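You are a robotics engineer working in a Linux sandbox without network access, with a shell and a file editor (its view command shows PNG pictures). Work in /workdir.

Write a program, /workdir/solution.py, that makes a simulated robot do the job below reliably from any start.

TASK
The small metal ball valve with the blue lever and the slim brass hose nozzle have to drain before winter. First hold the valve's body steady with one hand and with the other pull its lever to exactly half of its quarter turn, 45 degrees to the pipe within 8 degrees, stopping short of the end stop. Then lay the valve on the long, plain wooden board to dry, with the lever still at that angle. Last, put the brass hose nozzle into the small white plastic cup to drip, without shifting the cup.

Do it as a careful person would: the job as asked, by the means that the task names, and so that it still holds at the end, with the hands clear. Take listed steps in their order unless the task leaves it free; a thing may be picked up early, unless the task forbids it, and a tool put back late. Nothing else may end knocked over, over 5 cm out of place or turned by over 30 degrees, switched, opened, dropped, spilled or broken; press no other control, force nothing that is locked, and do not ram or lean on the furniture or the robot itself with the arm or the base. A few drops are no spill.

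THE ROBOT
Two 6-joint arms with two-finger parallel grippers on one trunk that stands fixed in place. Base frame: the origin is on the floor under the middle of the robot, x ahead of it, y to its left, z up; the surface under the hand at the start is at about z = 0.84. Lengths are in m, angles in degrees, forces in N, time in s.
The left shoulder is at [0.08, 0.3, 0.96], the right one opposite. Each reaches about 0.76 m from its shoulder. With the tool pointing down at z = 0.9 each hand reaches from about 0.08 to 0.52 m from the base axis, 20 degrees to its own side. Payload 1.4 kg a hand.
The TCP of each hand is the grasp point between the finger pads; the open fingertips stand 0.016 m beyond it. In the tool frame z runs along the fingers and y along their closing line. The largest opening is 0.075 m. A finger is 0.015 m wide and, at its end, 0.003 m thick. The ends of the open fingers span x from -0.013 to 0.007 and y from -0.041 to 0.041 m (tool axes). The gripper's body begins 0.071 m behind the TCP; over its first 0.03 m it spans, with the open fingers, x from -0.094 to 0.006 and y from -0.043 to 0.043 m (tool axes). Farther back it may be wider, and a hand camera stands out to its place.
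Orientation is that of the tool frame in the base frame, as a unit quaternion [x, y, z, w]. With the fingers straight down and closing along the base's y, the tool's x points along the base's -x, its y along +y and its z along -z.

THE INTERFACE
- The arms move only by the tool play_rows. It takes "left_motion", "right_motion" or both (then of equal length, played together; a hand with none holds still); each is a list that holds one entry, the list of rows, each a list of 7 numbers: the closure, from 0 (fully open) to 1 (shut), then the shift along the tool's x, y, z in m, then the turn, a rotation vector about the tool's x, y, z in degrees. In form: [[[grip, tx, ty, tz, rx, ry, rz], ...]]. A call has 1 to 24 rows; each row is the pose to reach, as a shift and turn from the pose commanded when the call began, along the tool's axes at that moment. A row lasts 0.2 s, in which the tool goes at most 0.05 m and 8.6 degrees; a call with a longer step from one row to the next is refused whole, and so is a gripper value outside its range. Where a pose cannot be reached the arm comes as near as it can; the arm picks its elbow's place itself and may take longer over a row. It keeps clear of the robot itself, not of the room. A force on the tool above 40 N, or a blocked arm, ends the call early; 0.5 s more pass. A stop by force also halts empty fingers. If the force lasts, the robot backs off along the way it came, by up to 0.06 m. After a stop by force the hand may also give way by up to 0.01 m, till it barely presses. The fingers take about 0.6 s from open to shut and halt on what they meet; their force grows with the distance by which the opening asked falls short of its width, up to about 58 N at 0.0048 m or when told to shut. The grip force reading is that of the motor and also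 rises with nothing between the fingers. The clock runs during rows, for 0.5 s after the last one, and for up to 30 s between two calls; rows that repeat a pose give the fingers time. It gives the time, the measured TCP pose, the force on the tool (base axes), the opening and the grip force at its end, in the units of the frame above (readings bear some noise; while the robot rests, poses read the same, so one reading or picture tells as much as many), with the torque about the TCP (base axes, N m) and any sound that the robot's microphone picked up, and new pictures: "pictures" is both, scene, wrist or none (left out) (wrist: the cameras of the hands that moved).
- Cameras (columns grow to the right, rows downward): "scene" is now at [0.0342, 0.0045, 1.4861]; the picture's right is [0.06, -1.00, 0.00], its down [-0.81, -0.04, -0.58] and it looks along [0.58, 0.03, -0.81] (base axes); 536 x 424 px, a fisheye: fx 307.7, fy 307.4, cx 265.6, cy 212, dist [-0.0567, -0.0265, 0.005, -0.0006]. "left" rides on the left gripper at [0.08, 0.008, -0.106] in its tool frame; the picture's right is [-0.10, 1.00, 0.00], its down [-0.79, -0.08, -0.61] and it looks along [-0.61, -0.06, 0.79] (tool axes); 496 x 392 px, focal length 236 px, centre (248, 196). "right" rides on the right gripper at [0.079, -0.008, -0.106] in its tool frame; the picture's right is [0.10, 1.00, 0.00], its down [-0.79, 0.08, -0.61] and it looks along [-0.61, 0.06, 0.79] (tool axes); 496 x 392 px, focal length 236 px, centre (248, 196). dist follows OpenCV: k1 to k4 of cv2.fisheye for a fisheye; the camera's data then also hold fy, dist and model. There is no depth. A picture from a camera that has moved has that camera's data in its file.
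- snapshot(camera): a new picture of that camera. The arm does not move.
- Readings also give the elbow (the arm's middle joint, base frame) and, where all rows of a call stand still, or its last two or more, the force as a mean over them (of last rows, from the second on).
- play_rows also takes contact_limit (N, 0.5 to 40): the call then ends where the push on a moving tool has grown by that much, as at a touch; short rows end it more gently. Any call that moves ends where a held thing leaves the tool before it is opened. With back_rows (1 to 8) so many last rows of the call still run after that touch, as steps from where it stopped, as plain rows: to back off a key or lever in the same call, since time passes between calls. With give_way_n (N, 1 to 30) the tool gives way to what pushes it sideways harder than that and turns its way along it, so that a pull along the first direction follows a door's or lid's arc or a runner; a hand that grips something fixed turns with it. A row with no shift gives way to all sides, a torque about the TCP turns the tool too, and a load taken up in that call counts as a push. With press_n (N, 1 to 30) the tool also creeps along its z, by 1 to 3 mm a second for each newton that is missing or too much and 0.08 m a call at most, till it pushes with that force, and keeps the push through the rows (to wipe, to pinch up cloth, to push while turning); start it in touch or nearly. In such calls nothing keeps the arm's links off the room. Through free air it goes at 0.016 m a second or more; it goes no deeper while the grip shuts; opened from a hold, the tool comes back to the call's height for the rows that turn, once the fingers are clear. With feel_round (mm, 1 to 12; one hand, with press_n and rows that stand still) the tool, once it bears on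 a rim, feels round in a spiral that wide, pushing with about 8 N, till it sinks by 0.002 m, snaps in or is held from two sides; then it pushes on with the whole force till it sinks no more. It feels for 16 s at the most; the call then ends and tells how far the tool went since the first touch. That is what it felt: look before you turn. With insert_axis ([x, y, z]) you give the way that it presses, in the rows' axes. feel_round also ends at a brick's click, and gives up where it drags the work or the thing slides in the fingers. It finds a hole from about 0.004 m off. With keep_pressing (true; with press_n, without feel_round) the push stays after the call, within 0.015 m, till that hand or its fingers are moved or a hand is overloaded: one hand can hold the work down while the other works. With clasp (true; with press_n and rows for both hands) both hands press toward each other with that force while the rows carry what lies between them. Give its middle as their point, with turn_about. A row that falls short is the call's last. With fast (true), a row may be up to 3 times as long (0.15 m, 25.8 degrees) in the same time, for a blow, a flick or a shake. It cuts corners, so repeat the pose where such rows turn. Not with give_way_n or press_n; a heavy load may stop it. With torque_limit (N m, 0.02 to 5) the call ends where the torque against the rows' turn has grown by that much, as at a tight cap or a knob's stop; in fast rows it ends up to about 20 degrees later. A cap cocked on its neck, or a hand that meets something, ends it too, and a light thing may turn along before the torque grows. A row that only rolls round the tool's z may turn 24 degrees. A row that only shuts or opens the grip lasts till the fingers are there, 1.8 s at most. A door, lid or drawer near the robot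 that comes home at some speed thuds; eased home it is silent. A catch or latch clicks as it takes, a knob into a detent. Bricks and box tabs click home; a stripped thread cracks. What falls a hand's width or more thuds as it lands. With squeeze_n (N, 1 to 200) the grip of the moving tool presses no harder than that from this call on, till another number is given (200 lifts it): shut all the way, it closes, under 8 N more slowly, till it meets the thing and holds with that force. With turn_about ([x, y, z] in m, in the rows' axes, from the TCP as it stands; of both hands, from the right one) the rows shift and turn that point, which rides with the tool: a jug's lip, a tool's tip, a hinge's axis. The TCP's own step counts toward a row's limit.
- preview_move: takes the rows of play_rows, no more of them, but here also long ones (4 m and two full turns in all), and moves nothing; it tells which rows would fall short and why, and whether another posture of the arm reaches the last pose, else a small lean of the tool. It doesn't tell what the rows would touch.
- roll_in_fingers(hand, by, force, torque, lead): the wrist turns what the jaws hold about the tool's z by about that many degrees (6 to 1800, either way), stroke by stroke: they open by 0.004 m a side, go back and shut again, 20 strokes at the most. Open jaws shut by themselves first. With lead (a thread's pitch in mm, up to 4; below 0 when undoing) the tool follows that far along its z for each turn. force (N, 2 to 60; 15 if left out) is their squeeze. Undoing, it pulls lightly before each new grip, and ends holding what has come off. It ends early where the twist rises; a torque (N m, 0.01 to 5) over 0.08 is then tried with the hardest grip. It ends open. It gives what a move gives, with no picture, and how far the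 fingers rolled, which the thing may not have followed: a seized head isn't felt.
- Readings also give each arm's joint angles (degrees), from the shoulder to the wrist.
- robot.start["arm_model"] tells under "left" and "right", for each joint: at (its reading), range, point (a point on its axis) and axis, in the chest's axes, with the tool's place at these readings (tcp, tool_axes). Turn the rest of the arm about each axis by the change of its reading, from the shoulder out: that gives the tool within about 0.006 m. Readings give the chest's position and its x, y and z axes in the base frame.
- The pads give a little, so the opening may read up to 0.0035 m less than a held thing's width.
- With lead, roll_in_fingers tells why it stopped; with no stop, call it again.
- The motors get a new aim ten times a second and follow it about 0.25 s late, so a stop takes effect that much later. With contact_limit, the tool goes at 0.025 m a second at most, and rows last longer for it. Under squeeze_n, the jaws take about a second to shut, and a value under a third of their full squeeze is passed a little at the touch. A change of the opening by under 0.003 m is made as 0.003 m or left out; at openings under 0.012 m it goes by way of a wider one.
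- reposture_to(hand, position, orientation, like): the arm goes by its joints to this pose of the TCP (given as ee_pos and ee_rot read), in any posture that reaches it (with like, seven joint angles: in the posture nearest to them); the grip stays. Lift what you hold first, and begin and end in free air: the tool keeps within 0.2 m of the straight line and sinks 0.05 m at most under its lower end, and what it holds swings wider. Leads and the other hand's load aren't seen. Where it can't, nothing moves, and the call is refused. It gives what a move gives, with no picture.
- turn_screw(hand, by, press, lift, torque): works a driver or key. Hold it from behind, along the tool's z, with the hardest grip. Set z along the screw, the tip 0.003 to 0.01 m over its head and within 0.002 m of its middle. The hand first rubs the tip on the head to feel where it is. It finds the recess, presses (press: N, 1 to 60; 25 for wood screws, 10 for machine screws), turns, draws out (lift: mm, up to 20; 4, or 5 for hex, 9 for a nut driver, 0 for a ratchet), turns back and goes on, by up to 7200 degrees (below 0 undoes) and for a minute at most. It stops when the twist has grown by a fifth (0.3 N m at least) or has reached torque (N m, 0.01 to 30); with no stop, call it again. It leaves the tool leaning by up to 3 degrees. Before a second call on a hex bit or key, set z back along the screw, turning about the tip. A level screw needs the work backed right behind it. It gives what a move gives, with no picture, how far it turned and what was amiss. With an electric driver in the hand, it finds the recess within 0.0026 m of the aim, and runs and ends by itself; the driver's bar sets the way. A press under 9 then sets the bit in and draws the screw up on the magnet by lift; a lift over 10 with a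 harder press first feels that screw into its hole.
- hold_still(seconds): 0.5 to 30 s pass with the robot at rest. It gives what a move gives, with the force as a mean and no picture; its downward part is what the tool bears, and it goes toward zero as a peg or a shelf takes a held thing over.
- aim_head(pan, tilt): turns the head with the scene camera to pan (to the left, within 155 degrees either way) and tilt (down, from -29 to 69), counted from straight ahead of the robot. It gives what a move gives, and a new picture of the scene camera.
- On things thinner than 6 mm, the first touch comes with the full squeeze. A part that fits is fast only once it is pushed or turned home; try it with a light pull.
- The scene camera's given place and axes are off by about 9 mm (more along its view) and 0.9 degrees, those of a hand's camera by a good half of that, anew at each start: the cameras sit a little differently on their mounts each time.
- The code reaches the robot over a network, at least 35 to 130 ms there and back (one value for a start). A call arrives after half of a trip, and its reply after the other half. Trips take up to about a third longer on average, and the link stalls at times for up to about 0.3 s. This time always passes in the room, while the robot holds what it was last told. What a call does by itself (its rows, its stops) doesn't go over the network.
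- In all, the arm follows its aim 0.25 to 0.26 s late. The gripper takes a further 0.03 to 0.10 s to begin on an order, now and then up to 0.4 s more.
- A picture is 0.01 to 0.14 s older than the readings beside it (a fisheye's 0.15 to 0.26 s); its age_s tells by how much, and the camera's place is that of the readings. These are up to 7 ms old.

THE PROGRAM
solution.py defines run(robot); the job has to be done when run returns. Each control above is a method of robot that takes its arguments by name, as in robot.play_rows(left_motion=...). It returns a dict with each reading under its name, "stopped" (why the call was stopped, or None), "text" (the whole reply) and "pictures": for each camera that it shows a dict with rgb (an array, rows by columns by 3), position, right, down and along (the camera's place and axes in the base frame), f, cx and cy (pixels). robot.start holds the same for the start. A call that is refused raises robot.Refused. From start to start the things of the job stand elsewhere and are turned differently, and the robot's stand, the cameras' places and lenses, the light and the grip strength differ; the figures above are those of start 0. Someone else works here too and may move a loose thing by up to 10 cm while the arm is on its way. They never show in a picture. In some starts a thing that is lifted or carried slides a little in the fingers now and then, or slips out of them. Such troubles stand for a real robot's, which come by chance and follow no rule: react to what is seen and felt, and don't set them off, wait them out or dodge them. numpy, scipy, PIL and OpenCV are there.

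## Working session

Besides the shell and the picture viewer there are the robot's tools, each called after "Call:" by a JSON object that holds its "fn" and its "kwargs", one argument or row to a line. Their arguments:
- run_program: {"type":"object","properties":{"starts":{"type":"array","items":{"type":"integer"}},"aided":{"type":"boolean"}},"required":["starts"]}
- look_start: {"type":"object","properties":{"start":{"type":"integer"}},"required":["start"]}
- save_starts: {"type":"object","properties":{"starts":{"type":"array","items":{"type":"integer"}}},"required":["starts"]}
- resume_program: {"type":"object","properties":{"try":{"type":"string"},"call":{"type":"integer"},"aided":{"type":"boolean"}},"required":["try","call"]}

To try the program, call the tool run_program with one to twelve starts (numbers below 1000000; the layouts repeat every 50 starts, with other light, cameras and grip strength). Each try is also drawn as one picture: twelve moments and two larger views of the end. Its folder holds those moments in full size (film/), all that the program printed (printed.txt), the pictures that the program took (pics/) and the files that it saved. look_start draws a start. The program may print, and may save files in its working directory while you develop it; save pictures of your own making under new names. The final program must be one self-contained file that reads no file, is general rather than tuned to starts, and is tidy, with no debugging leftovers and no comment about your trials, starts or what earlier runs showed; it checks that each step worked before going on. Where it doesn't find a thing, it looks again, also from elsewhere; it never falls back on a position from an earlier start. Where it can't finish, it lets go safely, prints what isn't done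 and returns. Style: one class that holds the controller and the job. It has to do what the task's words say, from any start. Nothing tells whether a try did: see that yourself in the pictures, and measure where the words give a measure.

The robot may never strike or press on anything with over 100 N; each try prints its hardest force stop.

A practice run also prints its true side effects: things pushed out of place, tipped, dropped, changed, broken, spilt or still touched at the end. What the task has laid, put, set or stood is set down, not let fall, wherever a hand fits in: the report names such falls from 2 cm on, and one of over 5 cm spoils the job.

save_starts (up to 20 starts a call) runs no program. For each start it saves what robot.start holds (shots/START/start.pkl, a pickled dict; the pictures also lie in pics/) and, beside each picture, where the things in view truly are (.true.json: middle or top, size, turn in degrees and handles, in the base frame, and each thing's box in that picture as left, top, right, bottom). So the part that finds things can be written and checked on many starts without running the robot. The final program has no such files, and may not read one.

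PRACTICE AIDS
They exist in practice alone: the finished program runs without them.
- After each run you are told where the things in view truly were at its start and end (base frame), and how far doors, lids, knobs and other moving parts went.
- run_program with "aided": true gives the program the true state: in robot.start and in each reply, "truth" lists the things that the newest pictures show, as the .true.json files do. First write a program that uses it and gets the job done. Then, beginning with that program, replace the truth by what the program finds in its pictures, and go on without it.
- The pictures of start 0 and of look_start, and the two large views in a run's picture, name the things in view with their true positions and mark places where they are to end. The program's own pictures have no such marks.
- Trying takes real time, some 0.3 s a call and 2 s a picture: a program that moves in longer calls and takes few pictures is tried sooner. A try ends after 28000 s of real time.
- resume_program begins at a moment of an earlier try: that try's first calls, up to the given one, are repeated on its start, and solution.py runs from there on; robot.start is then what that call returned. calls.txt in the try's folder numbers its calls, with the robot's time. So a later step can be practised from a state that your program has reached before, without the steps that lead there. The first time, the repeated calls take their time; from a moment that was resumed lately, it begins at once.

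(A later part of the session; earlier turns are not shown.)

```bash
cd /workdir && cat src/d_arm.py dev/dbg.py dev/build.sh dev/fits.py
```

```text
# ---------------------------------------------------------------- arm and hand

LIMITS = np.array([[-140, 140], [-88, 118], [2, 175], [-88, 88], [-88, 88], [-118, 118]])
UPPER_ARM, FOREARM, WRIST, CRANK = 0.264, 0.2522, 0.074, 13.75
FLANGE = np.array([0.044, 0, 0.1663])
FINGERTIPS = np.array([[0.0049, -0.0396, 0.016], [0.0049, 0.0396, 0.016]])
WIDEST = 0.075


def shoulder(hand):
    return np.array([0.06, 0.3 * SIDE[hand], 0.96])


def joints_for(hand, poses):
    """Joint angles for tool poses, and the reach that is left over."""
    x, z = poses[..., :3, 0], poses[..., :3, 2]
    wrist = apply(poses, -FLANGE) - shoulder(hand)
    azimuth = np.radians(bearing(wrist))
    out = np.stack([np.cos(azimuth), np.sin(azimuth), 0 * azimuth], -1)
    swing = np.arcsin((z * np.cross([0, 0, 1], out)).sum(-1).clip(-1, 1))
    pitch = np.arctan2((z * out).sum(-1), z[..., 2]) % (2 * np.pi)
    ahead = norm(wrist[..., :2], axis=-1) - 0.02 - WRIST * np.sin(pitch)
    above = wrist[..., 2] - WRIST * np.cos(pitch)
    span = np.hypot(ahead, above)
    bend = np.arccos(((span ** 2 - UPPER_ARM ** 2 - FOREARM ** 2) / (2 * UPPER_ARM * FOREARM)).clip(-1, 1))
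    lift = np.arctan2(ahead, above) - np.arctan2(FOREARM * np.sin(bend), UPPER_ARM + FOREARM * np.cos(bend))
    elbow = bend + np.radians(CRANK)
    unrolled = out * np.cos(pitch)[..., None] - np.sin(pitch)[..., None] * [0, 0, 1]
    roll = np.arctan2((x * np.cross(z, unrolled)).sum(-1), (x * unrolled).sum(-1))
    angles = np.stack([azimuth, lift, elbow, pitch - lift - elbow, swing, roll], -1)
    return np.degrees(angles), UPPER_ARM + FOREARM - span


def poses_for(hand, angles):
    azimuth, lift, elbow, nod, swing, roll = angles.T
    return (frame(shoulder(hand)) @ turn("z", azimuth) @ shift(x=0.02) @ turn("y", lift) @ shift(z=UPPER_ARM)
            @ turn("y", elbow - CRANK) @ shift(z=FOREARM) @ turn("y", nod + CRANK) @ shift(z=WRIST)
            @ turn("x", -swing) @ turn("z", roll) @ frame(FLANGE))


def hand_parts(opening):
    """Points all over the hand (tool frame): both fingers, the body, the wrist and the camera."""
    finger = np.array([[x, 500 * opening + y, 16 - back]
                       for back in np.linspace(0, 87, 7) for y in (0, 3 + 0.22 * back)
                       for x in np.linspace(-10 - 0.95 * back, 7, 2 + int(back / 20))])
    body = block(np.linspace(-94, 6, 6), np.linspace(-52, 52, 6), (-75, -105))
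    wrist = lathe(*((z, 38) for z in range(-250, -120, 30)), sides=10) - [44, 0, 0]
    camera = np.vstack([block((70, 85, 100), (-22, 0, 22), (-128, -97)), block((25, 48), (-10, 10), (-112,))])
    return [part / 1000 for part in (finger, finger * [1, -1, 1], body, wrist, camera)]


def distance_to(name, pose, points):
    """Distance of points from a box or cylinder around a thing."""
    model = shape(name)
    half = model["corners"].max(0) - model["middle"]
    x, y, z = np.moveaxis(abs(apply(inv(pose), points) - model["middle"]), -1, 0)
    sides = [np.hypot(x, y) - half[0]] if name in ("cup", "nozzle") else [x - half[0], y - half[1]]
    beyond = np.stack([*sides, z - half[2]])
    return norm(beyond.clip(0), axis=0) + beyond.max(0).clip(None, 0)


def strain(room):
    """Cost that is 0 with a full margin (room 1) and grows steeply as the margin runs out."""
    return (1 - room).clip(0) ** 2 + 10 * (0.15 - room).clip(0)


def find_fingertips(picture, camera):
    """Pixels of the dark tips of the open fingers, or None without a bright ground behind them."""
    tips = []
    for u, v in project(picture, apply(inv(camera), FINGERTIPS)).round().astype(int):
        patch = picture["lab"][v - 22:v + 45, u - 40:u + 41, 0]
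        ground = np.median(patch[:10])
        dark, _ = ndimage.label(cv2.resize(patch, None, fx=4, fy=4, interpolation=cv2.INTER_CUBIC) < ground / 2 + 7.5)
        rows, columns = np.nonzero(dark == np.bincount(dark[-8:].ravel(), minlength=2)[1:].argmax() + 1)
        if ground < 55 or not len(rows) or rows.min() < 8:
            return None
        apex = columns[rows < rows.min() + 8].mean() + 0.5
        tips.append([apex / 4 + u - 40.5, rows.min() / 4 + v - 22.5])
    return np.array(tips)



# ======== development logging ========
import pickle, time, traceback
_LOG = open('log.txt', 'w'); _REC = []; _depth = [0]; _JOB = []
def _p(*a): print('  ' * _depth[0] + ' '.join(map(str, a)), file=_LOG, flush=True)
def _s(x):
    if isinstance(x, np.ndarray) and x.shape == (4, 4):
        return '[%d %d %d|%d %d %d]' % (*np.round(x[:3, 3] * 1000), *np.round(Rotation.from_matrix(x[:3, :3]).as_euler('ZYX', degrees=True)))
    if isinstance(x, np.ndarray): return str(np.round(x, 3).tolist()) if x.size < 8 else 'arr'
    if isinstance(x, dict): return '{}'
    if isinstance(x, (tuple, list)): return '(' + ' '.join(map(_s, x)) + ')'
    if isinstance(x, float): return '%.3f' % x
    return str(x)
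def _wrap(name, quiet=False):
    f = getattr(Job, name, None)
    if f is None: return
    def g(self, *a, **k):
        _JOB[:] = [self]
        if not quiet: _p('>', name, *map(_s, a), 't=%.0f' % self.reading['t'], '#%d' % _N[0]); _depth[0] += 1
        try: r = f(self, *a, **k)
        except Exception as e:
            _p('! %s: %r' % (name, e)); raise
        finally:
            if not quiet: _depth[0] -= 1
        if name in ('settle', 'travel'):
            _p(name, a[0][0], _s(a[1]), 'miss', np.round((self.pose(a[0]) - a[1])[:3, 3] * 1000).astype(int).tolist(), 'clear %d' % (1000 * self.clearance(a[0], self.pose(a[0]), self.width(a[0]))), '#%d' % _N[0])
        elif name == 'grip': _p('grip', a[0][0], self.width(a[0]))
        elif name == 'calibrate': _p('mount', np.round(self.mount_error[a[0]] * 1000, 1))
        elif name == 'check_hold': _p('hold', _s(inv(self.held[a[0]][1])))
        elif name == 'read_lever': _p('lever', self.lever)
        elif name == 'survey': _p(*[n + _s(t) for n, t in self.things.items()])
        elif name == 'view': _p('head_error', _s(self.head_error), _s(self.things[a[1]]))
        elif name == 'choose_grasp':
            if not _busy[0]: _p(name, _s(r))
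        elif r is not None: _p('=', name, _s(r))
        return r
    setattr(Job, name, g)
_busy = [0]; _N = [0]
def _mute(name):
    f = getattr(Job, name, None)
    if f is None: return
    def g(self, *a, **k):
        _busy[0] += 1
        try: return f(self, *a, **k)
        finally: _busy[0] -= 1
    setattr(Job, name, g)
for _n in 'choose_spot choose_rest choose_nudge'.split(): _mute(_n)
for _n in 'survey view pick nudge set_down lower set_lever pull_lever lay_valve drain_valve drain_nozzle put_nozzle recover'.split(): _wrap(_n)
for _n in 'calibrate settle travel grip check_hold read_lever choose_grasp choose_spot choose_rest choose_posture choose_nudge'.split(): _wrap(_n, True)
_search = search
def search(picture, model, poses, *a, **k):
    score, pose = _search(picture, model, poses, *a, **k)
    _REC.append(dict(pic={k: v for k, v in picture.items() if k not in ('lab', 'slopes', 'colour', 'free')}, free=picture['free'].astype(bool), name=model['name'],
                     lever=_JOB[0].lever if _JOB else 0, poses=poses if len(poses) < 40 else None, args=a, pose=pose, score=score))
    mid = model['middle']; near = min(poses, key=lambda T: norm(apply(T, mid) - apply(pose, mid)) + norm(T[:3, :3] - pose[:3, :3]) / 20)
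    _p('fit%d' % (len(_REC) - 1), model['name'], '%.2f' % score, _s(pose), 'd', np.round((apply(pose, mid) - apply(poses[len(poses) // 2] if len(poses) < 40 else near, mid)) * 1000).astype(int).tolist())
    return score, pose
class _Robot:
    def __init__(self, robot): self._r = robot; self.start = robot.start; self.Refused = robot.Refused; self._seen = {}
    def __getattr__(self, name):
        def call(**k):
            r = getattr(self._r, name)(**k); _N[0] += 1
            for l in r['text'].split('\n'):
                if 'short' in l or 'sound' in l.lower() or 'heard' in l: _p('~', l[:150])
            if r.get('stopped'): _p('~ STOP', r['stopped'])
            if name == 'play_rows' and _depth[0] and _TRACE[0]:
                h = 'left' if 'left_motion' in k else 'right'; _p('.', np.round(np.array(r[h + '_ee_pos']) * 1000, 1).tolist(), r[h + '_wrist_force'], r[h + '_moment'])
            for t in r.get('truth', []):
                n = t['name']
                if n in ('ball valve', 'ball valve lever', 'hose nozzle', 'mixing cup', 'oak shelf board'):
                    v = t['now'] if 'now' in t else (t['centre'], t['yaw'], t['tilt'])
                    if self._seen.get(n) != v: _p('   TRUE', n, v); self._seen[n] = v
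            return r
        return call
_TRACE = [0]
_lower = Job.lower
def _lower2(self, *a, **k):
    _TRACE[0] = 1
    try: return _lower(self, *a, **k)
    finally: _TRACE[0] = 0
Job.lower = _lower2
_run = run
def run(robot):
    try: _run(_Robot(robot))
    except Exception: _p(traceback.format_exc()[-700:]); print(traceback.format_exc()[-300:])
    finally: pickle.dump(_REC, open('rec.pkl', 'wb'))
#!/bin/bash
# dev/build.sh [debug file]
cd /workdir; cat src/a_head.py src/b_shapes.py src/c_vision.py src/d_arm.py src/e_job.py "$@" > solution.py
# python3 dev/fits.py run idx... -> overlay montage
import sys,pickle,glob; sys.path.insert(0,'/workdir')
for f in ('a_head','b_shapes','c_vision'): exec(open(f'/workdir/src/{f}.py').read())
def load(run): return pickle.load(open(glob.glob(f'/workdir/runs/*{run}*')[0]+'/rec.pkl','rb'))
def pic(r):
    p=prepare(r['pic']); p['pose']=r['pic']['pose']; p['free']=r['free'].astype(np.float32); return p
def tile(r,label,pose=None,W=380,H=380):
    p=pic(r); M=shape(r['name'],r['lever'] if r['name']=='valve' else 0); T=inv(p['pose'])@(r['pose'] if pose is None else pose)
    u=outline(p,M,T)[1]; c=(u.min(0)+u.max(0))/2; k=min(5,W/max(60,1.5*np.ptp(u,axis=0).max())); k=max(k,.8)
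    c=c.clip([W/k/3,H/k/3],[p['rgb'].shape[1]-W/k/3,p['rgb'].shape[0]-H/k/3])
    A=np.array([[k,0,W/2-k*c[0]],[0,k,H/2-k*c[1]]]); rgb=p['rgb'].copy(); rgb[...,1][~r['free']]//=2; rgb[...,1][~r['free']]+=40
    im=cv2.warpAffine(rgb,A,(W,H),flags=cv2.INTER_CUBIC)
    for q in u*k+A[:,2]: cv2.circle(im,(int(q[0]*16),int(q[1]*16)),16,(255,0,255),-1,cv2.LINE_AA,4)
    cv2.putText(im,label,(3,15),0,.5,(255,0,0),1,16); return im[...,::-1]
def sheet(t,cols=4):
    cols=min(cols,len(t)); t+=[t[0]*0]*(-len(t)%cols); cv2.imwrite('/workdir/pics/m.png',np.vstack([np.hstack(t[i:i+cols]) for i in range(0,len(t),cols)]))
if __name__=='__main__':
    t=[]
    for a in sys.argv[1:]:
        if '_' in a: R=load(a); run=a
        else: t.append(tile(R[int(a)],f"{run} {a} {R[int(a)]['score']:.2f}"))
    sheet(t)
```

```bash
cd /workdir && sed -n 205,272p src/e_job.py
```

```text
            self.things = {other: frame(-self.head_error) @ at for other, at in self.things.items()}
        self.things[name] = seen

    # ------------------------------------------------------------ planning

    def clearance(self, hand, poses, opening, skip=()):
        """Least distance, at each pose, of the hand and its load from the table and the things."""
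        fingers, other_finger, *rest = hand_parts(opening)
        cloud = np.vstack([fingers, other_finger, *rest])
        if hand in self.held:
            name, hold = self.held[hand]
            cloud = np.vstack([cloud, apply(hold, self.model(name)["points"][::25])])
        points = apply(poses, cloud)
        heights = points[..., 2] - TABLE
        if skip:
            heights = heights + 0.02 * (norm(cloud, axis=1) < 0.085)
        gaps = [distance_to(name, pose, points) for name, pose in self.things.items() if name not in skip]
        return np.minimum.reduce([heights, *gaps]).min(-1)

    def burden(self, hand, moves, opening, skip=()):
        """Cost of each sequence of poses, by how near it comes to the arm's limits and to things."""
        angles, spare = joints_for(hand, moves)
        room = np.minimum(angles - LIMITS[:, 0], LIMITS[:, 1] - angles).min(-1)
        cost = strain(room.min(-1) / 14) + strain(spare.min(-1) / 0.02)
        usable = cost < 8
        if usable.any():
            cost[usable] += 2 * strain(self.clearance(hand, moves[usable], opening, skip).min(-1) / 0.025)
        return np.where(usable, cost, cost + HOPELESS)

    def choose_grasp(self, name, pose=None):
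        """Cost, hand, pose and opening of the best grasp, and whether the job can go on from it."""
        pose, options = self.things[name] if pose is None else pose, []
        for hand in ("right",) if name == "valve" else SIDE:
            if name == "valve":
                end, slant, tilt = grid((-1, 1), range(-35, 36, 5), range(16, 53, 4))
                grasps = pose @ shift(0.031 * end, 0, 0.021) @ tool(90 + 90 * end + slant, tilt)
                extra = (slant / 30) ** 4 + abs(slant) / 100 + ((tilt - 38) / 40) ** 2
                if self.lever > 10:
                    extra += HOPELESS * ((end > 0) | (abs(slant) > 20))
                onward = np.where(end < 0, 0, DETOUR)
            else:
                tilts = np.arange(30, 71, 5)
                tilt, heading = grid(tilts, range(-90, 91, 10))
                grasps = frame(apply(pose, [0, 0, 0.064])) @ tool(heading, tilt)
                extra = ((tilt - 50) / 40) ** 2
                costs = [self.choose_entry(hand, inv(shift(z=0.064) @ tool(0, t)))[0] for t in tilts]
                onward = np.interp(tilt, tilts, np.minimum(costs, DETOUR))
            moves = np.stack([grasps, grasps @ shift(z=-0.045), shift(z=0.025) @ grasps], 1)
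            for opening in (WIDEST, 0.052):
                cost = self.burden(hand, moves, opening, skip=(name,)) + extra + onward
                if opening < WIDEST:
                    cost += 0.3 + 3 * extra
                k = cost.argmin()
                options.append((cost[k], hand, grasps[k], opening, onward[k] < DETOUR))
        return min(options, key=lambda option: option[0])

    def choose_nudge(self):
        """Cost, and first and last pose (valve's frame), of the push that best frees the valve for a grasp."""
        valve, options = self.things["valve"], []
        for end, side, stroke in product((-1, 1), (-1, 1), (0.028, 0.042)):
            heading, tilt = grid(range(0, 360, 10), (36, 42, 48))
            ahead = tool(heading, 90)[:, :3, 2]
            hands = frame(-0.003 * ahead) @ tool(heading, tilt)
            contact = 0.018 + 0.008 * abs(ahead[:, 1])
            paths = np.stack([shift(0.033 * end, side * (contact + gap), 0.023) @ hands for gap in (0.013, -stroke)], 1)
            moves = valve @ np.concatenate([paths, shift(z=0.05) @ paths[:, :1]], 1)
            cost = self.burden("right", moves, 0, skip=("valve",))
            cost += HOPELESS * ((side * ahead[:, 1] > 0.2) | (end * ahead[:, 0] > 0.4))
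```

```bash
cd /workdir && ls runs runs/016_start9 && grep -n "drain_nozzle" runs/016_start9/log.txt | head; awk '/> drain_nozzle/{f=1} f' runs/016_start9/log.txt | cut -c1-170 | head -90
```

```text
runs:
002_start1
005_start6
006_start20
007_start20
008_start0
008_start25
009_start20
010_start20
011_start20
012_start2
013_start3
014_start3
015_start3
016_start3
016_start9

runs/016_start9:
calls.txt
film
film.png
log.txt
pics
printed.txt
rec.pkl
solution.py
106:> drain_nozzle t=102 #65
136:  ! drain_nozzle: RuntimeError('the cup is not where it was')
139:> drain_nozzle t=126 #86
157:  ! drain_nozzle: RuntimeError('the cup is not where it was')
202:> drain_nozzle t=168 #117
232:  ! drain_nozzle: RuntimeError('the cup is not where it was')
234:> drain_nozzle t=190 #134
245:  ! drain_nozzle: RuntimeError('the cup is not where it was')
293:> drain_nozzle t=231 #164
317:  ! drain_nozzle: RuntimeError('the nozzle slipped')
> drain_nozzle t=102 #65
  > survey (nozzle cup) t=102 #65
    fit18 nozzle 0.62 [585 60 840|0 0 0] d [-5, -20, 0]
    fit19 cup 0.63 [633 171 840|0 0 0] d [-37, 11, 0]
  board[454 145 840|104 0 0] nozzle[585 60 840|0 0 0] cup[633 171 840|0 0 0] valve[458 150 860|94 0 0]
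  > pick nozzle t=103 #67
    choose_grasp (0.000 left [585 60 904|110 50 180] 0.075 True)
    > view left nozzle -70.000 t=103 #67
      travel l [537 112 985|133 28 -180] miss [-6, 2, 2] clear 65 #68
      fit20 nozzle 0.74 [592 55 852|0 -3 -2] d [5, -3, 11]
    head_error [-0.018, -0.011, 0.0] [590 57 840|0 0 0]
    choose_grasp (0.000 left [590 57 904|110 50 180] 0.075 True)
    travel l [576 97 954|110 50 180] miss [2, -4, 5] clear 37 #70
    fit21 nozzle 0.72 [592 58 845|0 -2 -1] d [1, 2, 5]
    settle l [583 77 924|108 51 177] miss [1, 1, 0] clear 23 #72
    fit22 nozzle 0.71 [590 58 847|0 -2 1] d [-2, -2, 2]
    settle l [588 56 911|108 49 177] miss [1, -1, 2] clear 23 #75
    fit23 nozzle 0.67 [589 58 849|0 -1 0] d [-1, 2, 2]
    settle l [588 58 913|109 50 178] miss [0, 0, 5] clear 23 #80
       TRUE hose nozzle ([0.591, 0.06, 0.883], -106.0, 1)
    grip l 0.0146
       TRUE hose nozzle ([0.587, 0.061, 0.932], -106.0, 1)
    fit24 nozzle 0.60 [586 62 899|0 -1 0] d [0, 3, -6]
    hold [0 -3 70|110 50 180]
  = pick (left True)
     TRUE hose nozzle ([0.59, 0.195, 0.954], -71.0, 4)
  travel l [592 195 1002|150 50 180] miss [-1, -1, -8] clear 23 #84
  fit25 nozzle 0.76 [589 193 919|39 1 4] d [5, -4, -5]
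  hold [0 5 74|112 52 -177]
  fit26 cup 0.23 [670 206 850|0 -1 4] d [36, 33, 10]
  ! drain_nozzle: RuntimeError('the cup is not where it was')
> recover t=125 #85
     TRUE hose nozzle ([0.59, 0.195, 0.955], -71.0, 4)
> drain_nozzle t=126 #86
  > survey (nozzle cup) t=126 #86
       TRUE hose nozzle ([0.589, 0.07, 0.979], -109.0, 1)
    travel l [589 58 1020|108 51 177] miss [2, 5, 7] clear 79 #87
       TRUE hose nozzle ([0.592, 0.07, 0.988], -109.0, 3)
    fit27 cup 0.65 [633 172 840|1 0 0] d [-37, 12, 0]
  board[454 145 840|104 0 0] cup[633 172 840|1 0 0] valve[458 150 860|94 0 0]
     TRUE hose nozzle ([0.59, 0.202, 0.955], -80.0, 6)
  travel l [592 208 1006|143 52 -177] miss [1, -6, -9] clear 23 #90
  fit28 nozzle 0.76 [590 196 919|30 4 0] d [-2, 0, -4]
  hold [0 4 78|109 53 178]
  fit29 cup 0.28 [639 173 851|0 -2 -1] d [5, 2, 11]
     TRUE hose nozzle ([0.632, 0.186, 0.98], -80.0, 5)
     TRUE hose nozzle ([0.633, 0.182, 0.972], -80.0, 4)
  settle l [632 179 1013|137 54 177] miss [-1, 0, 1] clear 31 #93
  fit30 nozzle 0.71 [640 168 930|29 -1 3] d [7, -8, -6]
  hold [-2 18 83|111 57 -179]
  fit31 cup 0.14 [679 149 849|0 -2 1] d [39, -25, -2]
  ! drain_nozzle: RuntimeError('the cup is not where it was')
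> recover t=136 #94
  ~ left hand out of reach, approached as far as the arm can: row 12 (row 12: the arm can't take that pose from this posture; short by 0.012 m and 0.0 deg
     TRUE hose nozzle ([0.582, 0.071, 0.982], -108.0, 1)
  travel l [589 58 1020|108 51 177] miss [-3, 5, 6] clear 80 #96
  > lower left 0.186 t=141 #96
    . [586.6, 63.0, 1007.2] [10.8, -3.2, 1.8] [0.1, 0.11, 0.1]
       TRUE hose nozzle ([0.586, 0.069, 0.969], -108.0, 2)
    . [587.6, 62.1, 1002.6] [9.6, -2.1, 2.3] [0.02, 0.07, 0.06]
       TRUE hose nozzle ([0.587, 0.069, 0.96], -108.0, 2)
    . [587.5, 61.9, 997.1] [11.9, -2.6, 2.9] [0.04, 0.12, 0.08]
       TRUE hose nozzle ([0.587, 0.069, 0.955], -108.0, 2)
    . [588.1, 61.9, 992.5] [10.6, -1.7, 2.0] [0.08, 0.06, 0.09]
       TRUE hose nozzle ([0.588, 0.069, 0.95], -108.0, 2)
    . [587.9, 61.8, 985.3] [8.4, -1.2, 1.4] [0.06, 0.07, 0.06]
       TRUE hose nozzle ([0.588, 0.068, 0.943], -108.0, 2)
    . [588.4, 61.4, 979.5] [9.1, -1.8, 1.3] [0.06, 0.08, 0.05]
       TRUE hose nozzle ([0.588, 0.068, 0.938], -108.0, 2)
    . [587.9, 61.2, 971.4] [9.8, -1.9, 2.2] [0.02, 0.07, 0.05]
       TRUE hose nozzle ([0.588, 0.068, 0.929], -108.0, 2)
    . [588.4, 61.0, 969.1] [14.2, -3.2, 2.2] [0.1, 0.12, 0.07]
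       TRUE hose nozzle ([0.588, 0.068, 0.927], -108.0, 2)
    . [588.4, 61.1, 962.5] [4.8, -0.7, 0.1] [0.09, 0.05, 0.08]
       TRUE hose nozzle ([0.588, 0.068, 0.921], -108.0, 2)
    . [588.2, 60.7, 956.1] [4.1, -0.4, -1.0] [0.08, 0.05, 0.0]
       TRUE hose nozzle ([0.588, 0.068, 0.914], -108.0, 2)
    . [588.2, 60.6, 948.7] [8.7, -0.4, 0.9] [0.03, 0.06, 0.08]
       TRUE hose nozzle ([0.588, 0.068, 0.907], -108.0, 2)
    . [588.0, 60.5, 942.7] [9.8, -2.4, 0.7] [0.04, 0.06, 0.07]
       TRUE hose nozzle ([0.588, 0.068, 0.901], -108.0, 2)
    . [588.9, 60.6, 937.7] [7.3, -2.0, 0.0] [0.09, 0.03, 0.06]
       TRUE hose nozzle ([0.589, 0.067, 0.896], -108.0, 2)
    . [589.0, 60.1, 932.0] [10.0, -2.6, 1.5] [0.03, 0.07, 0.02]
       TRUE hose nozzle ([0.589, 0.067, 0.89], -108.0, 2)
    . [588.9, 60.3, 926.8] [6.5, -0.8, -0.7] [0.05, 0.06, 0.04]
       TRUE hose nozzle ([0.589, 0.067, 0.885], -108.0, 2)
    . [589.9, 59.7, 924.6] [8.6, -2.0, 0.1] [0.1, 0.03, 0.05]
       TRUE hose nozzle ([0.59, 0.067, 0.883], -108.0, 1)
    . [591.7, 58.6, 924.4] [11.7, -1.6, 1.9] [0.15, 0.13, 0.06]
```

```bash
cd /workdir && python3 dev/fits.py 016_start9 24 25 26 29 30 31 && awk 'NR>=200' runs/016_start9/log.txt | grep -v "^ *\. \[" | cut -c1-150 | grep -v TRUE | head -90
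```

```text
  grip l 0.0365
  travel l [330 360 1030|180 10 180] miss [4, 2, 4] clear 176 #117
> drain_nozzle t=168 #117
  > survey (nozzle cup) t=168 #117
    fit32 nozzle 0.63 [587 65 840|0 0 0] d [-3, -15, 0]
    fit33 cup 0.62 [633 171 840|0 0 0] d [-37, 12, 0]
  board[454 145 840|104 0 0] cup[633 172 840|0 0 0] valve[458 150 860|94 0 0] nozzle[587 65 840|0 0 0]
  > pick nozzle t=169 #119
    choose_grasp (0.000 left [587 65 904|110 50 180] 0.075 True)
    > view left nozzle -70.000 t=169 #119
      travel l [540 116 985|133 28 180] miss [-1, 5, 2] clear 67 #120
      fit34 nozzle 0.73 [596 60 851|0 -3 -2] d [6, -4, 10]
    head_error [-0.018, -0.011, 0.0] [594 61 840|0 0 0]
    choose_grasp (0.000 left [594 61 904|-170 50 -180] 0.075 True)
    travel l [552 54 954|-170 50 -180] miss [0, -2, -7] clear 34 #122
    fit35 nozzle 0.77 [599 54 848|0 2 -2] d [6, -6, 8]
    settle l [583 54 929|-168 48 -178] miss [1, 0, 0] clear 22 #125
    fit36 nozzle 0.78 [597 57 847|0 3 -2] d [-1, 3, -1]
    settle l [600 59 911|-168 47 -178] miss [-2, 1, -2] clear 21 #127
    fit37 nozzle 0.77 [595 58 848|0 2 -1] d [-3, 0, 1]
    settle l [597 59 912|-169 48 -179] miss [1, 1, -3] clear 22 #128
    grip l 0.0154
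    fit38 nozzle 0.71 [591 60 891|0 2 1] d [-2, 0, 1]
    hold [3 1 63|-167 48 -176]
  = pick (left True)
  travel l [593 196 995|156 48 -176] miss [0, 0, -13] clear 14 #132
  fit39 nozzle 0.78 [585 194 918|-37 2 -4] d [-1, -1, 0]
  hold [3 2 64|-170 49 -180]
  fit40 cup 0.25 [661 206 852|0 0 1] d [28, 34, 12]
  ! drain_nozzle: RuntimeError('the cup is not where it was')
> recover t=189 #133
> drain_nozzle t=190 #134
  > survey (nozzle cup) t=190 #134
    travel l [600 59 1011|-168 47 -177] miss [-1, -1, 14] clear 89 #135
    fit41 cup 0.46 [633 171 840|0 0 0] d [-37, 12, 0]
  board[454 145 840|104 0 0] cup[633 172 840|0 0 0] valve[458 150 860|94 0 0]
  travel l [593 196 996|150 49 -180] miss [-3, 1, -11] clear 18 #138
  fit42 nozzle 0.78 [585 197 921|-39 1 -1] d [0, 0, 0]
  hold [3 2 64|-170 48 -180]
  fit43 cup 0.24 [638 173 819|0 4 4] d [7, 0, -21]
  ! drain_nozzle: RuntimeError('the cup is not where it was')
> recover t=198 #139
  travel l [600 59 1011|-168 47 -177] miss [-2, 0, 9] clear 86 #141
  > lower left 0.180 t=203 #141
  grip l 0.0386
  travel l [330 360 1030|180 10 180] miss [-3, -1, 5] clear 177 #164
> drain_nozzle t=231 #164
  > survey (nozzle cup) t=231 #164
    fit44 nozzle 0.59 [595 60 840|0 0 0] d [5, -20, 0]
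    fit45 cup 0.62 [633 171 840|0 0 0] d [-37, 11, 0]
  board[454 145 840|104 0 0] cup[633 171 840|0 0 0] valve[458 150 860|94 0 0] nozzle[595 60 840|0 0 0]
  > pick nozzle t=232 #166
    choose_grasp (0.000 left [595 60 904|-170 50 -180] 0.075 True)
    > view left nozzle 10.000 t=232 #166
      travel l [526 48 985|-170 36 -180] miss [-3, 0, -4] clear 68 #167
      fit46 nozzle 0.71 [609 50 850|0 -2 -1] d [12, -9, 10]
    head_error [-0.018, -0.011, 0.0] [607 51 840|0 0 0]
    choose_grasp (0.000 left [607 51 904|120 50 180] 0.075 True)
    travel l [586 87 954|120 50 180] miss [0, 0, 0] clear 36 #169
    fit47 nozzle 0.77 [600 60 851|0 -2 -1] d [-8, 10, 11]
    settle l [588 78 931|119 52 179] miss [0, 0, 0] clear 22 #172
    fit48 nozzle 0.75 [599 56 850|0 -2 0] d [-1, -4, -2]
    settle l [597 56 914|118 51 178] miss [0, -1, -1] clear 22 #175
    fit49 nozzle 0.77 [598 57 849|0 -1 0] d [-1, 1, -1]
    settle l [596 57 913|119 51 179] miss [1, -2, 0] clear 22 #176
    grip l 0.0162
    ~ STOP stopped in row 7 (left hand): the held thing left the tool; the commanded pose is now the measured one
    ! pick: RuntimeError('the nozzle slipped')
  ! drain_nozzle: RuntimeError('the nozzle slipped')
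> recover t=250 #178
  grip l 0.04
  travel l [330 360 1030|180 10 180] miss [5, 2, 5] clear 177 #182
> drain_nozzle t=260 #182
  > survey (nozzle cup) t=260 #182
    fit50 nozzle 0.20 [725 -278 840|0 0 0] d [-25, -38, 0]
    fit51 cup 0.63 [633 171 840|0 0 0] d [-37, 11, 0]
    fit52 nozzle 0.20 [333 -399 840|0 0 0] d [-17, 1, 0]
    fit53 nozzle 0.24 [329 -398 840|0 0 0] d [-21, 3, 0]
    fit54 nozzle 0.19 [726 -277 840|0 0 0] d [-24, -37, 0]
  board[454 145 840|104 0 0] cup[633 171 840|0 0 0] valve[458 150 860|94 0 0] nozzle[329 -397 840|0 0 0]
  > pick nozzle t=266 #190
    choose_grasp (3.000 right [329 -397 904|90 50 -180] 0.075 False)
    > view right nozzle -90.000 t=266 #190
      travel r [329 -327 985|90 20 -180] miss [-1, 0, 0] clear 70 #191
      fit55 nozzle 0.07 [374 -344 818|0 -2 -3] d [43, 56, -22]
      ! view: RuntimeError('the nozzle is not where it was')
    ! pick: RuntimeError('the nozzle is not where it was')
  ! drain_nozzle: RuntimeError('the nozzle is not where it was')
> recover t=272 #192
  grip r 0.0745
```

View /workdir/pics/m.png

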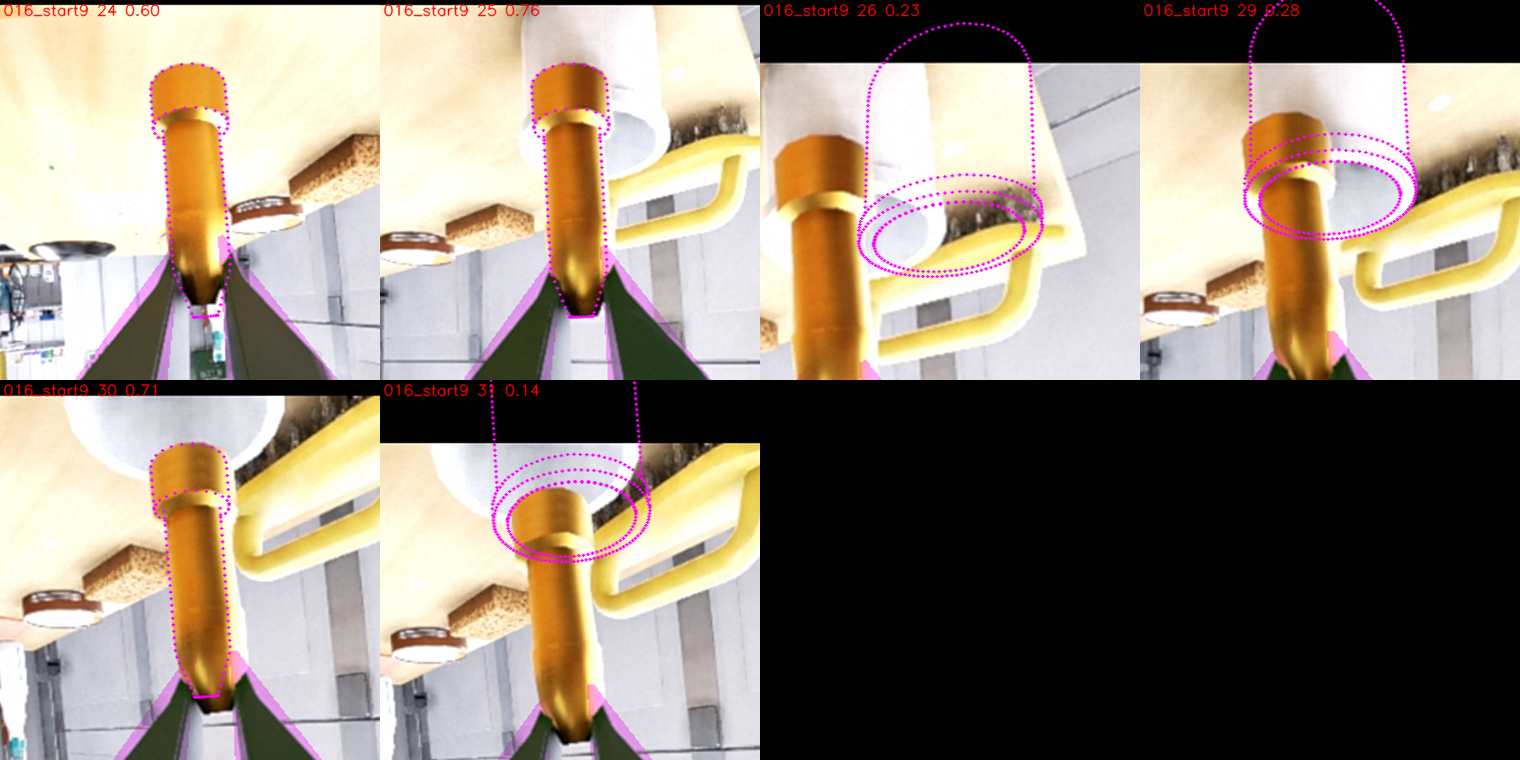

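```bash
cd /workdir && awk '/> drain_nozzle/{f=1} f' runs/016_start3/log.txt | cut -c1-150 | tail -48; sed -n 272,278p src/e_job.py
```

```text
       TRUE hose nozzle ([0.509, 0.131, 0.883], -180.0, 1)
    grip l 0.0184
       TRUE hose nozzle ([0.504, 0.133, 0.914], -180.0, 2)
    fit24 nozzle 0.71 [496 138 869|0 8 0] d [1, -1, 3]
    hold [-1 2 61|131 42 -179]
  = pick (left True)
     TRUE hose nozzle ([0.54, 0.273, 0.979], 178.0, 5)
  travel l [536 278 993|132 42 -179] miss [1, -2, 3] clear 33 #90
  fit25 nozzle 0.64 [539 272 932|1 2 2] d [2, -4, -3]
  hold [-4 7 64|131 45 -179]
  fit26 cup 0.53 [557 237 838|0 4 -3] d [-11, 1, -2]
     TRUE hose nozzle ([0.565, 0.25, 0.975], 168.0, 4)
     TRUE hose nozzle ([0.565, 0.248, 0.969], 168.0, 4)
  settle l [564 252 985|127 45 -172] miss [0, 0, 3] clear 19 #93
     TRUE hose nozzle ([0.566, 0.248, 0.969], 168.0, 4)
  fit27 nozzle 0.66 [560 249 930|-9 2 -7] d [-3, 8, 5]
  hold [1 -2 59|129 42 179]
  fit28 cup 0.54 [558 235 842|0 4 -4] d [1, -1, 3]
     TRUE hose nozzle ([0.573, 0.237, 0.954], 175.0, 1)
     TRUE hose nozzle ([0.571, 0.239, 0.966], 176.0, 1)
  settle l [569 243 984|134 42 -173] miss [0, 0, 1] clear 19 #96
     TRUE hose nozzle ([0.565, 0.235, 0.93], 176.0, 1)
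  settle l [564 238 947|134 42 -173] miss [0, 1, 1] clear -17 #97
  fit29 cup 0.59 [559 239 838|-1 5 -3] d [1, 3, -3]
     TRUE hose nozzle ([0.569, 0.235, 0.92], 176.0, 2)
     TRUE hose nozzle ([0.566, 0.236, 0.903], 176.0, 0)
  settle l [565 240 924|133 41 -173] miss [-1, -1, -3] clear -30 #100
  > lower left 0.040 t=134 #100
    . [565.0, 241.0, 916.9] [0.7, 0.2, 1.0] [-0.03, 0.11, 0.05]
       TRUE hose nozzle ([0.567, 0.236, 0.899], 176.0, 0)
    . [563.2, 240.4, 910.0] [0.9, -0.6, 0.8] [-0.05, 0.09, 0.02]
       TRUE hose nozzle ([0.565, 0.236, 0.892], 176.0, 0)
    . [564.7, 240.6, 905.9] [2.3, 0.4, 0.9] [-0.05, 0.1, 0.02]
       TRUE hose nozzle ([0.566, 0.236, 0.888], 176.0, 0)
    . [566.5, 240.7, 904.2] [-1.2, 0.5, 0.7] [0.02, 0.17, 0.02]
       TRUE hose nozzle ([0.568, 0.236, 0.887], 176.0, 1)
    . [569.5, 239.5, 903.6] [2.9, 0.9, 4.2] [0.03, 0.18, 0.02]
       TRUE hose nozzle ([0.571, 0.235, 0.887], 175.0, 1)
       TRUE mixing cup ([0.572, 0.241, 0.873], 83.0, 0)
    . [573.3, 238.3, 903.4] [4.2, 0.9, 5.4] [0.08, 0.18, 0.01]
       TRUE hose nozzle ([0.575, 0.233, 0.887], 175.0, 2)
       TRUE mixing cup ([0.575, 0.24, 0.873], 83.0, 0)
     TRUE hose nozzle ([0.575, 0.234, 0.887], 176.0, 0)
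     TRUE mixing cup ([0.574, 0.24, 0.873], 83.0, 0)
  grip l 0.034
     TRUE hose nozzle ([0.574, 0.234, 0.887], 176.0, 0)
     TRUE mixing cup ([0.573, 0.24, 0.873], 82.0, 0)
  travel l [330 360 1030|180 10 180] miss [4, -3, 4] clear 176 #110
            cost += HOPELESS * ((side * ahead[:, 1] > 0.2) | (end * ahead[:, 0] > 0.4))
            pivot = shift(x=-0.015 * end)
            turned = valve @ pivot @ turn("z", -end * side * np.degrees(np.arctan(stroke / 0.048))) @ inv(pivot)
            room = min(distance_to(name, pose, apply(turned, self.model("valve")["corners"])).min()
                       for name, pose in self.things.items() if name != "valve")
            later = 1.5 + strain(room / 0.02) + self.choose_grasp("valve", turned)[0]
            options.append((cost.min() + later, paths[cost.argmin()]))
```

```bash
cd /workdir && awk '/> drain_nozzle/{exit} {print}' runs/016_start9/log.txt | cut -c1-150 | grep -v TRUE
```

```text
travel l [400 200 1010|160 10 180] miss [0, 2, -7] clear 146 #1
travel l [330 360 1030|180 10 180] miss [4, -1, 3] clear 176 #3
mount [-6.1  0.6  3.1]
travel r [400 -200 1010|-160 10 -180] miss [1, -1, -6] clear 146 #4
travel r [330 -360 1030|180 10 180] miss [2, 0, 4] clear 176 #6
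mount [ 5.5  8.6 -8.2]
> drain_valve t=10 #6
  > survey (valve board nozzle cup) t=10 #6
    fit0 valve 0.50 [473 -74 840|93 0 0] d [-37, 6, 0]
    fit1 board 0.56 [436 130 839|104 0 1] d [6, -30, -1]
    fit2 nozzle 0.62 [567 49 840|0 0 0] d [-23, -31, 0]
    fit3 cup 0.63 [616 160 840|0 0 0] d [26, 0, 0]
  valve[473 -74 840|93 0 0] board[436 130 840|104 0 0] nozzle[567 49 840|0 0 0] cup[616 160 840|0 0 0]
  > pick valve t=11 #8
    choose_grasp (0.004 right [474 -105 861|-87 40 180] 0.075 True)
    > view right valve 92.547 t=11 #8
      travel r [438 -135 985|-119 20 180] miss [-3, -3, 2] clear 86 #9
      fit4 valve 0.58 [492 -62 853|97 -1 -3] d [18, 11, 13]
    head_error [-0.018, -0.011, 0.0] [491 -62 840|97 0 0]
    choose_grasp (0.004 right [495 -93 861|-83 40 -180] 0.075 True)
    travel r [499 -128 918|-83 40 -180] miss [2, 4, 3] clear 26 #11
    fit5 valve 0.61 [497 -78 847|96 1 -2] d [5, -15, 7]
    settle r [501 -125 888|-82 39 -177] miss [0, 0, 1] clear 19 #14
    fit6 valve 0.56 [495 -81 848|95 2 -4] d [-3, -3, 1]
    settle r [497 -111 870|-82 38 -175] miss [1, -2, 1] clear 12 #16
    fit7 valve 0.58 [493 -79 849|96 1 -4] d [-2, 2, 1]
    settle r [495 -110 871|-81 39 -175] miss [0, 1, -1] clear 10 #18
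    grip r 0.0257
    fit8 valve 0.44 [480 -85 882|100 9 -2] d [-8, 2, -2]
    hold [-34 -6 20|175 46 180]
  = pick (right True)
  > set_lever t=32 #21
    = choose_posture [558 107 933|88 -7 -75]
    travel r [539 73 939|-47 19 -92] miss [-1, 2, 0] clear 25 #23
    settle r [539 73 939|-47 19 -92] miss [1, 0, 1] clear 24 #24
    travel l [458 229 976|-154 -10 -103] miss [0, 0, 5] clear 89 #25
    settle l [475 188 966|-154 -10 -103] miss [-1, 0, 3] clear 70 #26
    fit9 valve 0.62 [576 116 929|81 -13 -72] d [18, 11, -3]
    lever 1
    > pull_lever [578 114 929|80 -13 -73] 0 t=47 #27
      settle l [507 201 974|-160 -9 -110] miss [-2, -1, -2] clear 85 #28
      settle l [515 174 964|-160 -9 -110] miss [0, 1, -2] clear 68 #30
      fit10 valve 0.68 [575 115 927|81 -12 -72] d [-3, 0, -2]
      settle l [518 151 954|-159 -10 -110] miss [2, 0, 2] clear 53 #35
      fit11 valve 0.68 [575 115 929|81 -12 -72] d [0, 1, 2]
      settle l [518 151 955|-160 -9 -110] miss [1, 0, 1] clear 54 #37
      grip l 0.0138
      grip l 0.0338
      ~ left hand out of reach, approached as far as the arm can: row 4 (row 4: joint 4 at its end (1 is at the shoulder); short by 0.008 m and 0.0 de
    = pull_lever [575 115 929|81 -12 -72]
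    settle l [502 201 972|-159 -10 -109] miss [0, 2, 6] clear 94 #43
    fit12 valve 0.64 [576 115 926|81 -13 -71] d [1, -1, -2]
    lever 43
    travel l [330 360 1030|180 10 180] miss [3, 2, -4] clear 169 #46
  > lay_valve t=76 #46
    = choose_rest [454 141 860|94 0 0]
    travel r [462 108 920|-91 46 180] miss [0, -4, 0] clear 39 #47
    fit13 board 0.49 [454 145 839|104 0 0] d [0, 4, -1]
    fit14 board 0.28 [480 156 833|99 5 -2] d [26, 12, -6]
    travel r [462 111 905|-91 46 180] miss [0, -2, 6] clear 31 #50
    fit15 board 0.48 [454 145 838|104 0 0] d [0, 0, -2]
    fit16 board 0.29 [451 145 847|104 6 -6] d [-4, 1, 8]
    > set_down right [454 145 860|94 0 0] t=83 #52
      fit17 valve 0.37 [453 141 888|95 4 1] d [-1, 1, -3]
      hold [-35 -6 20|175 50 -179]
      settle r [462 111 905|-91 50 -179] miss [-1, -1, 0] clear 25 #55
      > lower right 0.060 t=85 #55
        . [461.0, 109.7, 902.2] [4.0, 3.1, -1.2] [-0.17, -0.06, 0.01]
        . [461.4, 110.2, 899.6] [4.3, 1.9, -1.5] [-0.18, 0.02, -0.03]
        . [461.5, 110.2, 896.6] [2.2, 2.0, -1.3] [-0.19, 0.01, -0.02]
        . [462.4, 111.3, 894.1] [-0.6, -0.6, -1.6] [-0.17, 0.01, 0.0]
        . [462.7, 111.2, 891.4] [1.5, 2.0, -0.3] [-0.17, 0.02, 0.04]
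        . [463.8, 113.8, 890.6] [2.4, 1.2, 0.5] [-0.15, -0.01, 0.04]
        . [466.0, 115.8, 889.5] [-1.9, -2.6, 1.6] [-0.15, -0.01, -0.08]
      grip r 0.0494
    travel r [330 -360 1030|180 10 180] miss [6, -2, 2] clear 174 #65
```

```bash
cd /workdir && for r in 016_start9 016_start3; do awk '/> set_down/{f=1} /> drain_nozzle/{exit} f' runs/$r/log.txt | cut -c1-150 | grep -v lever; done; cat truth.py; cat dev/p1.py; ls runs/*/log.txt
```

```text
    > set_down right [454 145 860|94 0 0] t=83 #52
      fit17 valve 0.37 [453 141 888|95 4 1] d [-1, 1, -3]
      hold [-35 -6 20|175 50 -179]
         TRUE ball valve ([0.464, 0.16, 0.883], 85.0, 4)
         TRUE ball valve ([0.461, 0.156, 0.895], 85.0, 3)
      settle r [462 111 905|-91 50 -179] miss [-1, -1, 0] clear 25 #55
      > lower right 0.060 t=85 #55
        . [461.0, 109.7, 902.2] [4.0, 3.1, -1.2] [-0.17, -0.06, 0.01]
           TRUE ball valve ([0.462, 0.156, 0.893], 85.0, 3)
        . [461.4, 110.2, 899.6] [4.3, 1.9, -1.5] [-0.18, 0.02, -0.03]
           TRUE ball valve ([0.462, 0.156, 0.89], 85.0, 3)
        . [461.5, 110.2, 896.6] [2.2, 2.0, -1.3] [-0.19, 0.01, -0.02]
           TRUE ball valve ([0.463, 0.156, 0.888], 85.0, 2)
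        . [462.4, 111.3, 894.1] [-0.6, -0.6, -1.6] [-0.17, 0.01, 0.0]
           TRUE ball valve ([0.463, 0.157, 0.885], 85.0, 2)
        . [462.7, 111.2, 891.4] [1.5, 2.0, -0.3] [-0.17, 0.02, 0.04]
           TRUE ball valve ([0.464, 0.157, 0.883], 85.0, 2)
        . [463.8, 113.8, 890.6] [2.4, 1.2, 0.5] [-0.15, -0.01, 0.04]
           TRUE ball valve ([0.466, 0.159, 0.883], 85.0, 2)
        . [466.0, 115.8, 889.5] [-1.9, -2.6, 1.6] [-0.15, -0.01, -0.08]
           TRUE ball valve ([0.468, 0.161, 0.883], 85.0, 2)
         TRUE ball valve ([0.468, 0.162, 0.882], 85.0, 0)
      grip r 0.0494
    travel r [330 -360 1030|180 10 180] miss [6, -2, 2] clear 174 #65
    > set_down right [402 147 860|74 0 0] t=87 #58
      fit17 valve 0.50 [398 143 881|74 6 0] d [0, -1, -3]
      hold [-28 0 22|-180 46 180]
         TRUE ball valve ([0.401, 0.153, 0.891], 78.0, 2)
         TRUE ball valve ([0.401, 0.153, 0.91], 78.0, 4)
         TRUE ball valve ([0.4, 0.152, 0.908], 78.0, 4)
      settle r [394 121 907|-105 46 180] miss [-1, 1, 3] clear 28 #62
      > lower right 0.060 t=90 #62
        . [393.7, 120.9, 907.0] [2.0, 1.8, -1.6] [-0.13, 0.07, 0.0]
           TRUE ball valve ([0.4, 0.152, 0.906], 78.0, 4)
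        . [393.8, 121.3, 904.6] [1.9, -0.1, -1.0] [-0.14, 0.11, 0.01]
           TRUE ball valve ([0.4, 0.152, 0.904], 78.0, 4)
        . [395.4, 122.0, 903.2] [0.5, 2.0, 1.4] [-0.13, 0.14, -0.02]
           TRUE ball valve ([0.401, 0.153, 0.903], 78.0, 5)
        . [394.0, 121.5, 895.9] [0.4, 0.5, -0.6] [-0.14, 0.06, -0.03]
           TRUE ball valve ([0.4, 0.152, 0.895], 78.0, 4)
        . [393.9, 122.1, 890.8] [0.0, -0.6, 0.5] [-0.13, 0.06, -0.02]
           TRUE ball valve ([0.4, 0.152, 0.89], 78.0, 5)
        . [394.4, 122.3, 884.4] [0.1, -0.1, 0.8] [-0.12, 0.08, -0.01]
           TRUE ball valve ([0.401, 0.152, 0.884], 78.0, 4)
        . [395.0, 124.4, 883.5] [0.6, -0.5, 1.1] [-0.15, 0.13, 0.01]
           TRUE ball valve ([0.402, 0.154, 0.884], 78.0, 5)
        . [398.2, 126.8, 882.8] [1.7, 0.5, 0.7] [-0.13, 0.14, -0.03]
           TRUE ball valve ([0.404, 0.157, 0.884], 78.0, 6)
        . [399.5, 129.1, 882.5] [-1.7, -1.2, 2.6] [-0.12, 0.07, -0.06]
           TRUE ball valve ([0.406, 0.159, 0.884], 78.0, 7)
         TRUE ball valve ([0.407, 0.162, 0.882], 81.0, 0)
      grip r 0.0496
    travel r [330 -360 1030|180 10 180] miss [1, -2, -3] clear 169 #74
import json,pickle,glob,numpy as np
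def truth(s):
    th={}
    for c in ['scene','left','right']:
        for t in json.load(open(f'/workdir/shots/{s}/pics/000_{c}.true.json'))['things']: th[t['name']]=t
    return th
def start(s): return pickle.load(open(f'/workdir/shots/{s}/start.pkl','rb'))
if __name__=='__main__':
  names=set()
  for s in range(50):
    th=truth(s); names|=set(th)
    o=f'{s:2d} '
    for n in ['ball valve','hose nozzle','mixing cup','oak shelf board']:
        if n not in th: o+=' --- |'; continue
        t=th[n];x,y,z=t['centre']
        rl=np.hypot(x-.06,y-.3);rr=np.hypot(x-.06,y+.3)
        o+=f"{x:.3f} {y:6.3f} "+(f"{t['yaw']:5.0f} " if n[0] in 'bo' else '')+f"L{rl:.2f} R{rr:.2f} "+('' if t['tilt']==0 else 'TILT')+'|'
    print(o, [round(v,3) for n in ['ball valve','hose nozzle','mixing cup','oak shelf board'] if n in th for v in th[n]['size']]!=[0.085, 0.034, 0.044,0.028, 0.028, 0.085,0.067, 0.067, 0.066,0.22,0.1,0.02], th.get('ball valve',{}).get('foot_top_z'))
  print(names)
import sys,time; sys.path.insert(0,'.')
from truth import *
from solution import *
import solution
N={'valve':'ball valve','nozzle':'hose nozzle','cup':'mixing cup','board':'oak shelf board'}
class R: pass
def job(s):
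    r=R(); r.start=start(s); j=Job(r); th=truth(s)
    j.things={k:shift(*th[n]['centre'][:2],.84)@turn('z',th[n]['yaw'] if k in('valve','board') else 0) for k,n in N.items()}
    j.table=prepare(r.start['pictures']['scene']); j.reading=dict(r.start); return j
def desc(j,name,o):
    c,h,g,op,d=o; z=g[:3,2]; sl=wrap(2*(bearing(z)-bearing(j.things[name][:3,0])))/2 if name=='valve' else bearing(z)
    return f"{c:.1f} {h[0]} {'D' if d else '-'} h{sl:.0f} t{np.degrees(np.arccos(-z[2])):.0f} o{op*1000:.0f} cl{j.clearance(h,g,op,(name,))*1000:.0f}"
def hold(j,name,o):
    g=inv(j.things[name])@o[2]
    if name=='valve': g=frame(g[:3,3])@turn('z',-wrap(2*bearing(g[:3,2]))/2)@frame(axes=g[:3,:3])
    j.held={o[1]:(name,inv(g))}; del j.things[name]
    j.reading[o[1]+'_ee_pos']=o[2][:3,3]; j.reading[o[1]+'_gripper_width']=.025
if __name__=='__main__':
  for s in map(int,sys.argv[1:]):
    j=job(s); t0=time.time(); out=f'{s:2d} '
    for name in ('valve','nozzle'):
        for k in range(3):
            o=j.choose_grasp(name,j.things[name]); out+=desc(j,name,o); hold(j,name,o)
            if o[4]: break
            sp=j.choose_spot(o[1]); j.things[name]=sp; j.held={}; out+=f" >{sp[0,3]:.2f},{sp[1,3]:.2f}> "
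        if name=='valve' and o[4]:
            H=j.choose_posture(); out+=f" H{H[:3,3].round(2).tolist()}{Rotation.from_matrix(H[:3,:3]).as_euler('ZYX',degrees=True).round().astype(int).tolist()}".replace(', ',',')
            j.things['valve']=j.choose_rest(); j.held={}
        else: out+=f" e{j.choose_entry(o[1],j.held[o[1]][1])[0]:.1f}" if o[4] else ''
        out+=' | '
    print(out,f'{time.time()-t0:.0f}s',flush=True)
runs/013_start3/log.txt
runs/014_start3/log.txt
runs/016_start3/log.txt
runs/016_start9/log.txt
```

```bash
cd /workdir && cat > solution.py <<'EOF'
def run(robot):
    r = robot.play_rows(right_motion=[[[0,0,0,0,0,0,0]]*5])
    r = robot.hold_still(seconds=2)
    r = robot.snapshot(camera="right")
    r = robot.snapshot(camera="scene")
    for t in r["truth"]:
        if "valve" in t["name"]: print(t)
EOF
sed -n 20,26p runs/016_start9/calls.txt | cut -c1-200; grep -n "choose_posture" -A6 runs/016_start3/log.txt | cut -c1-120
```

```text
20 32.3 s play_rows
21 32.4 s snapshot
22 38.5 s play_rows
23 40.3 s play_rows
24 41.2 s play_rows
25 46.0 s play_rows
26 47.4 s play_rows
40:    = choose_posture [558 45 926|127 -13 -78]
41-       TRUE ball valve ([0.591, 0.038, 0.987], 89.0, 45)
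42-       TRUE ball valve ([0.54, 0.038, 0.95], 125.0, 81)
43-    travel r [559 9 924|-11 18 -91] miss [5, 4, 16] clear 47 #25
44-       TRUE ball valve ([0.536, 0.034, 0.934], 125.0, 81)
45-    settle r [559 9 924|-11 18 -91] miss [2, 0, 0] clear 33 #26
46-       TRUE ball valve ([0.536, 0.034, 0.933], 125.0, 80)
```

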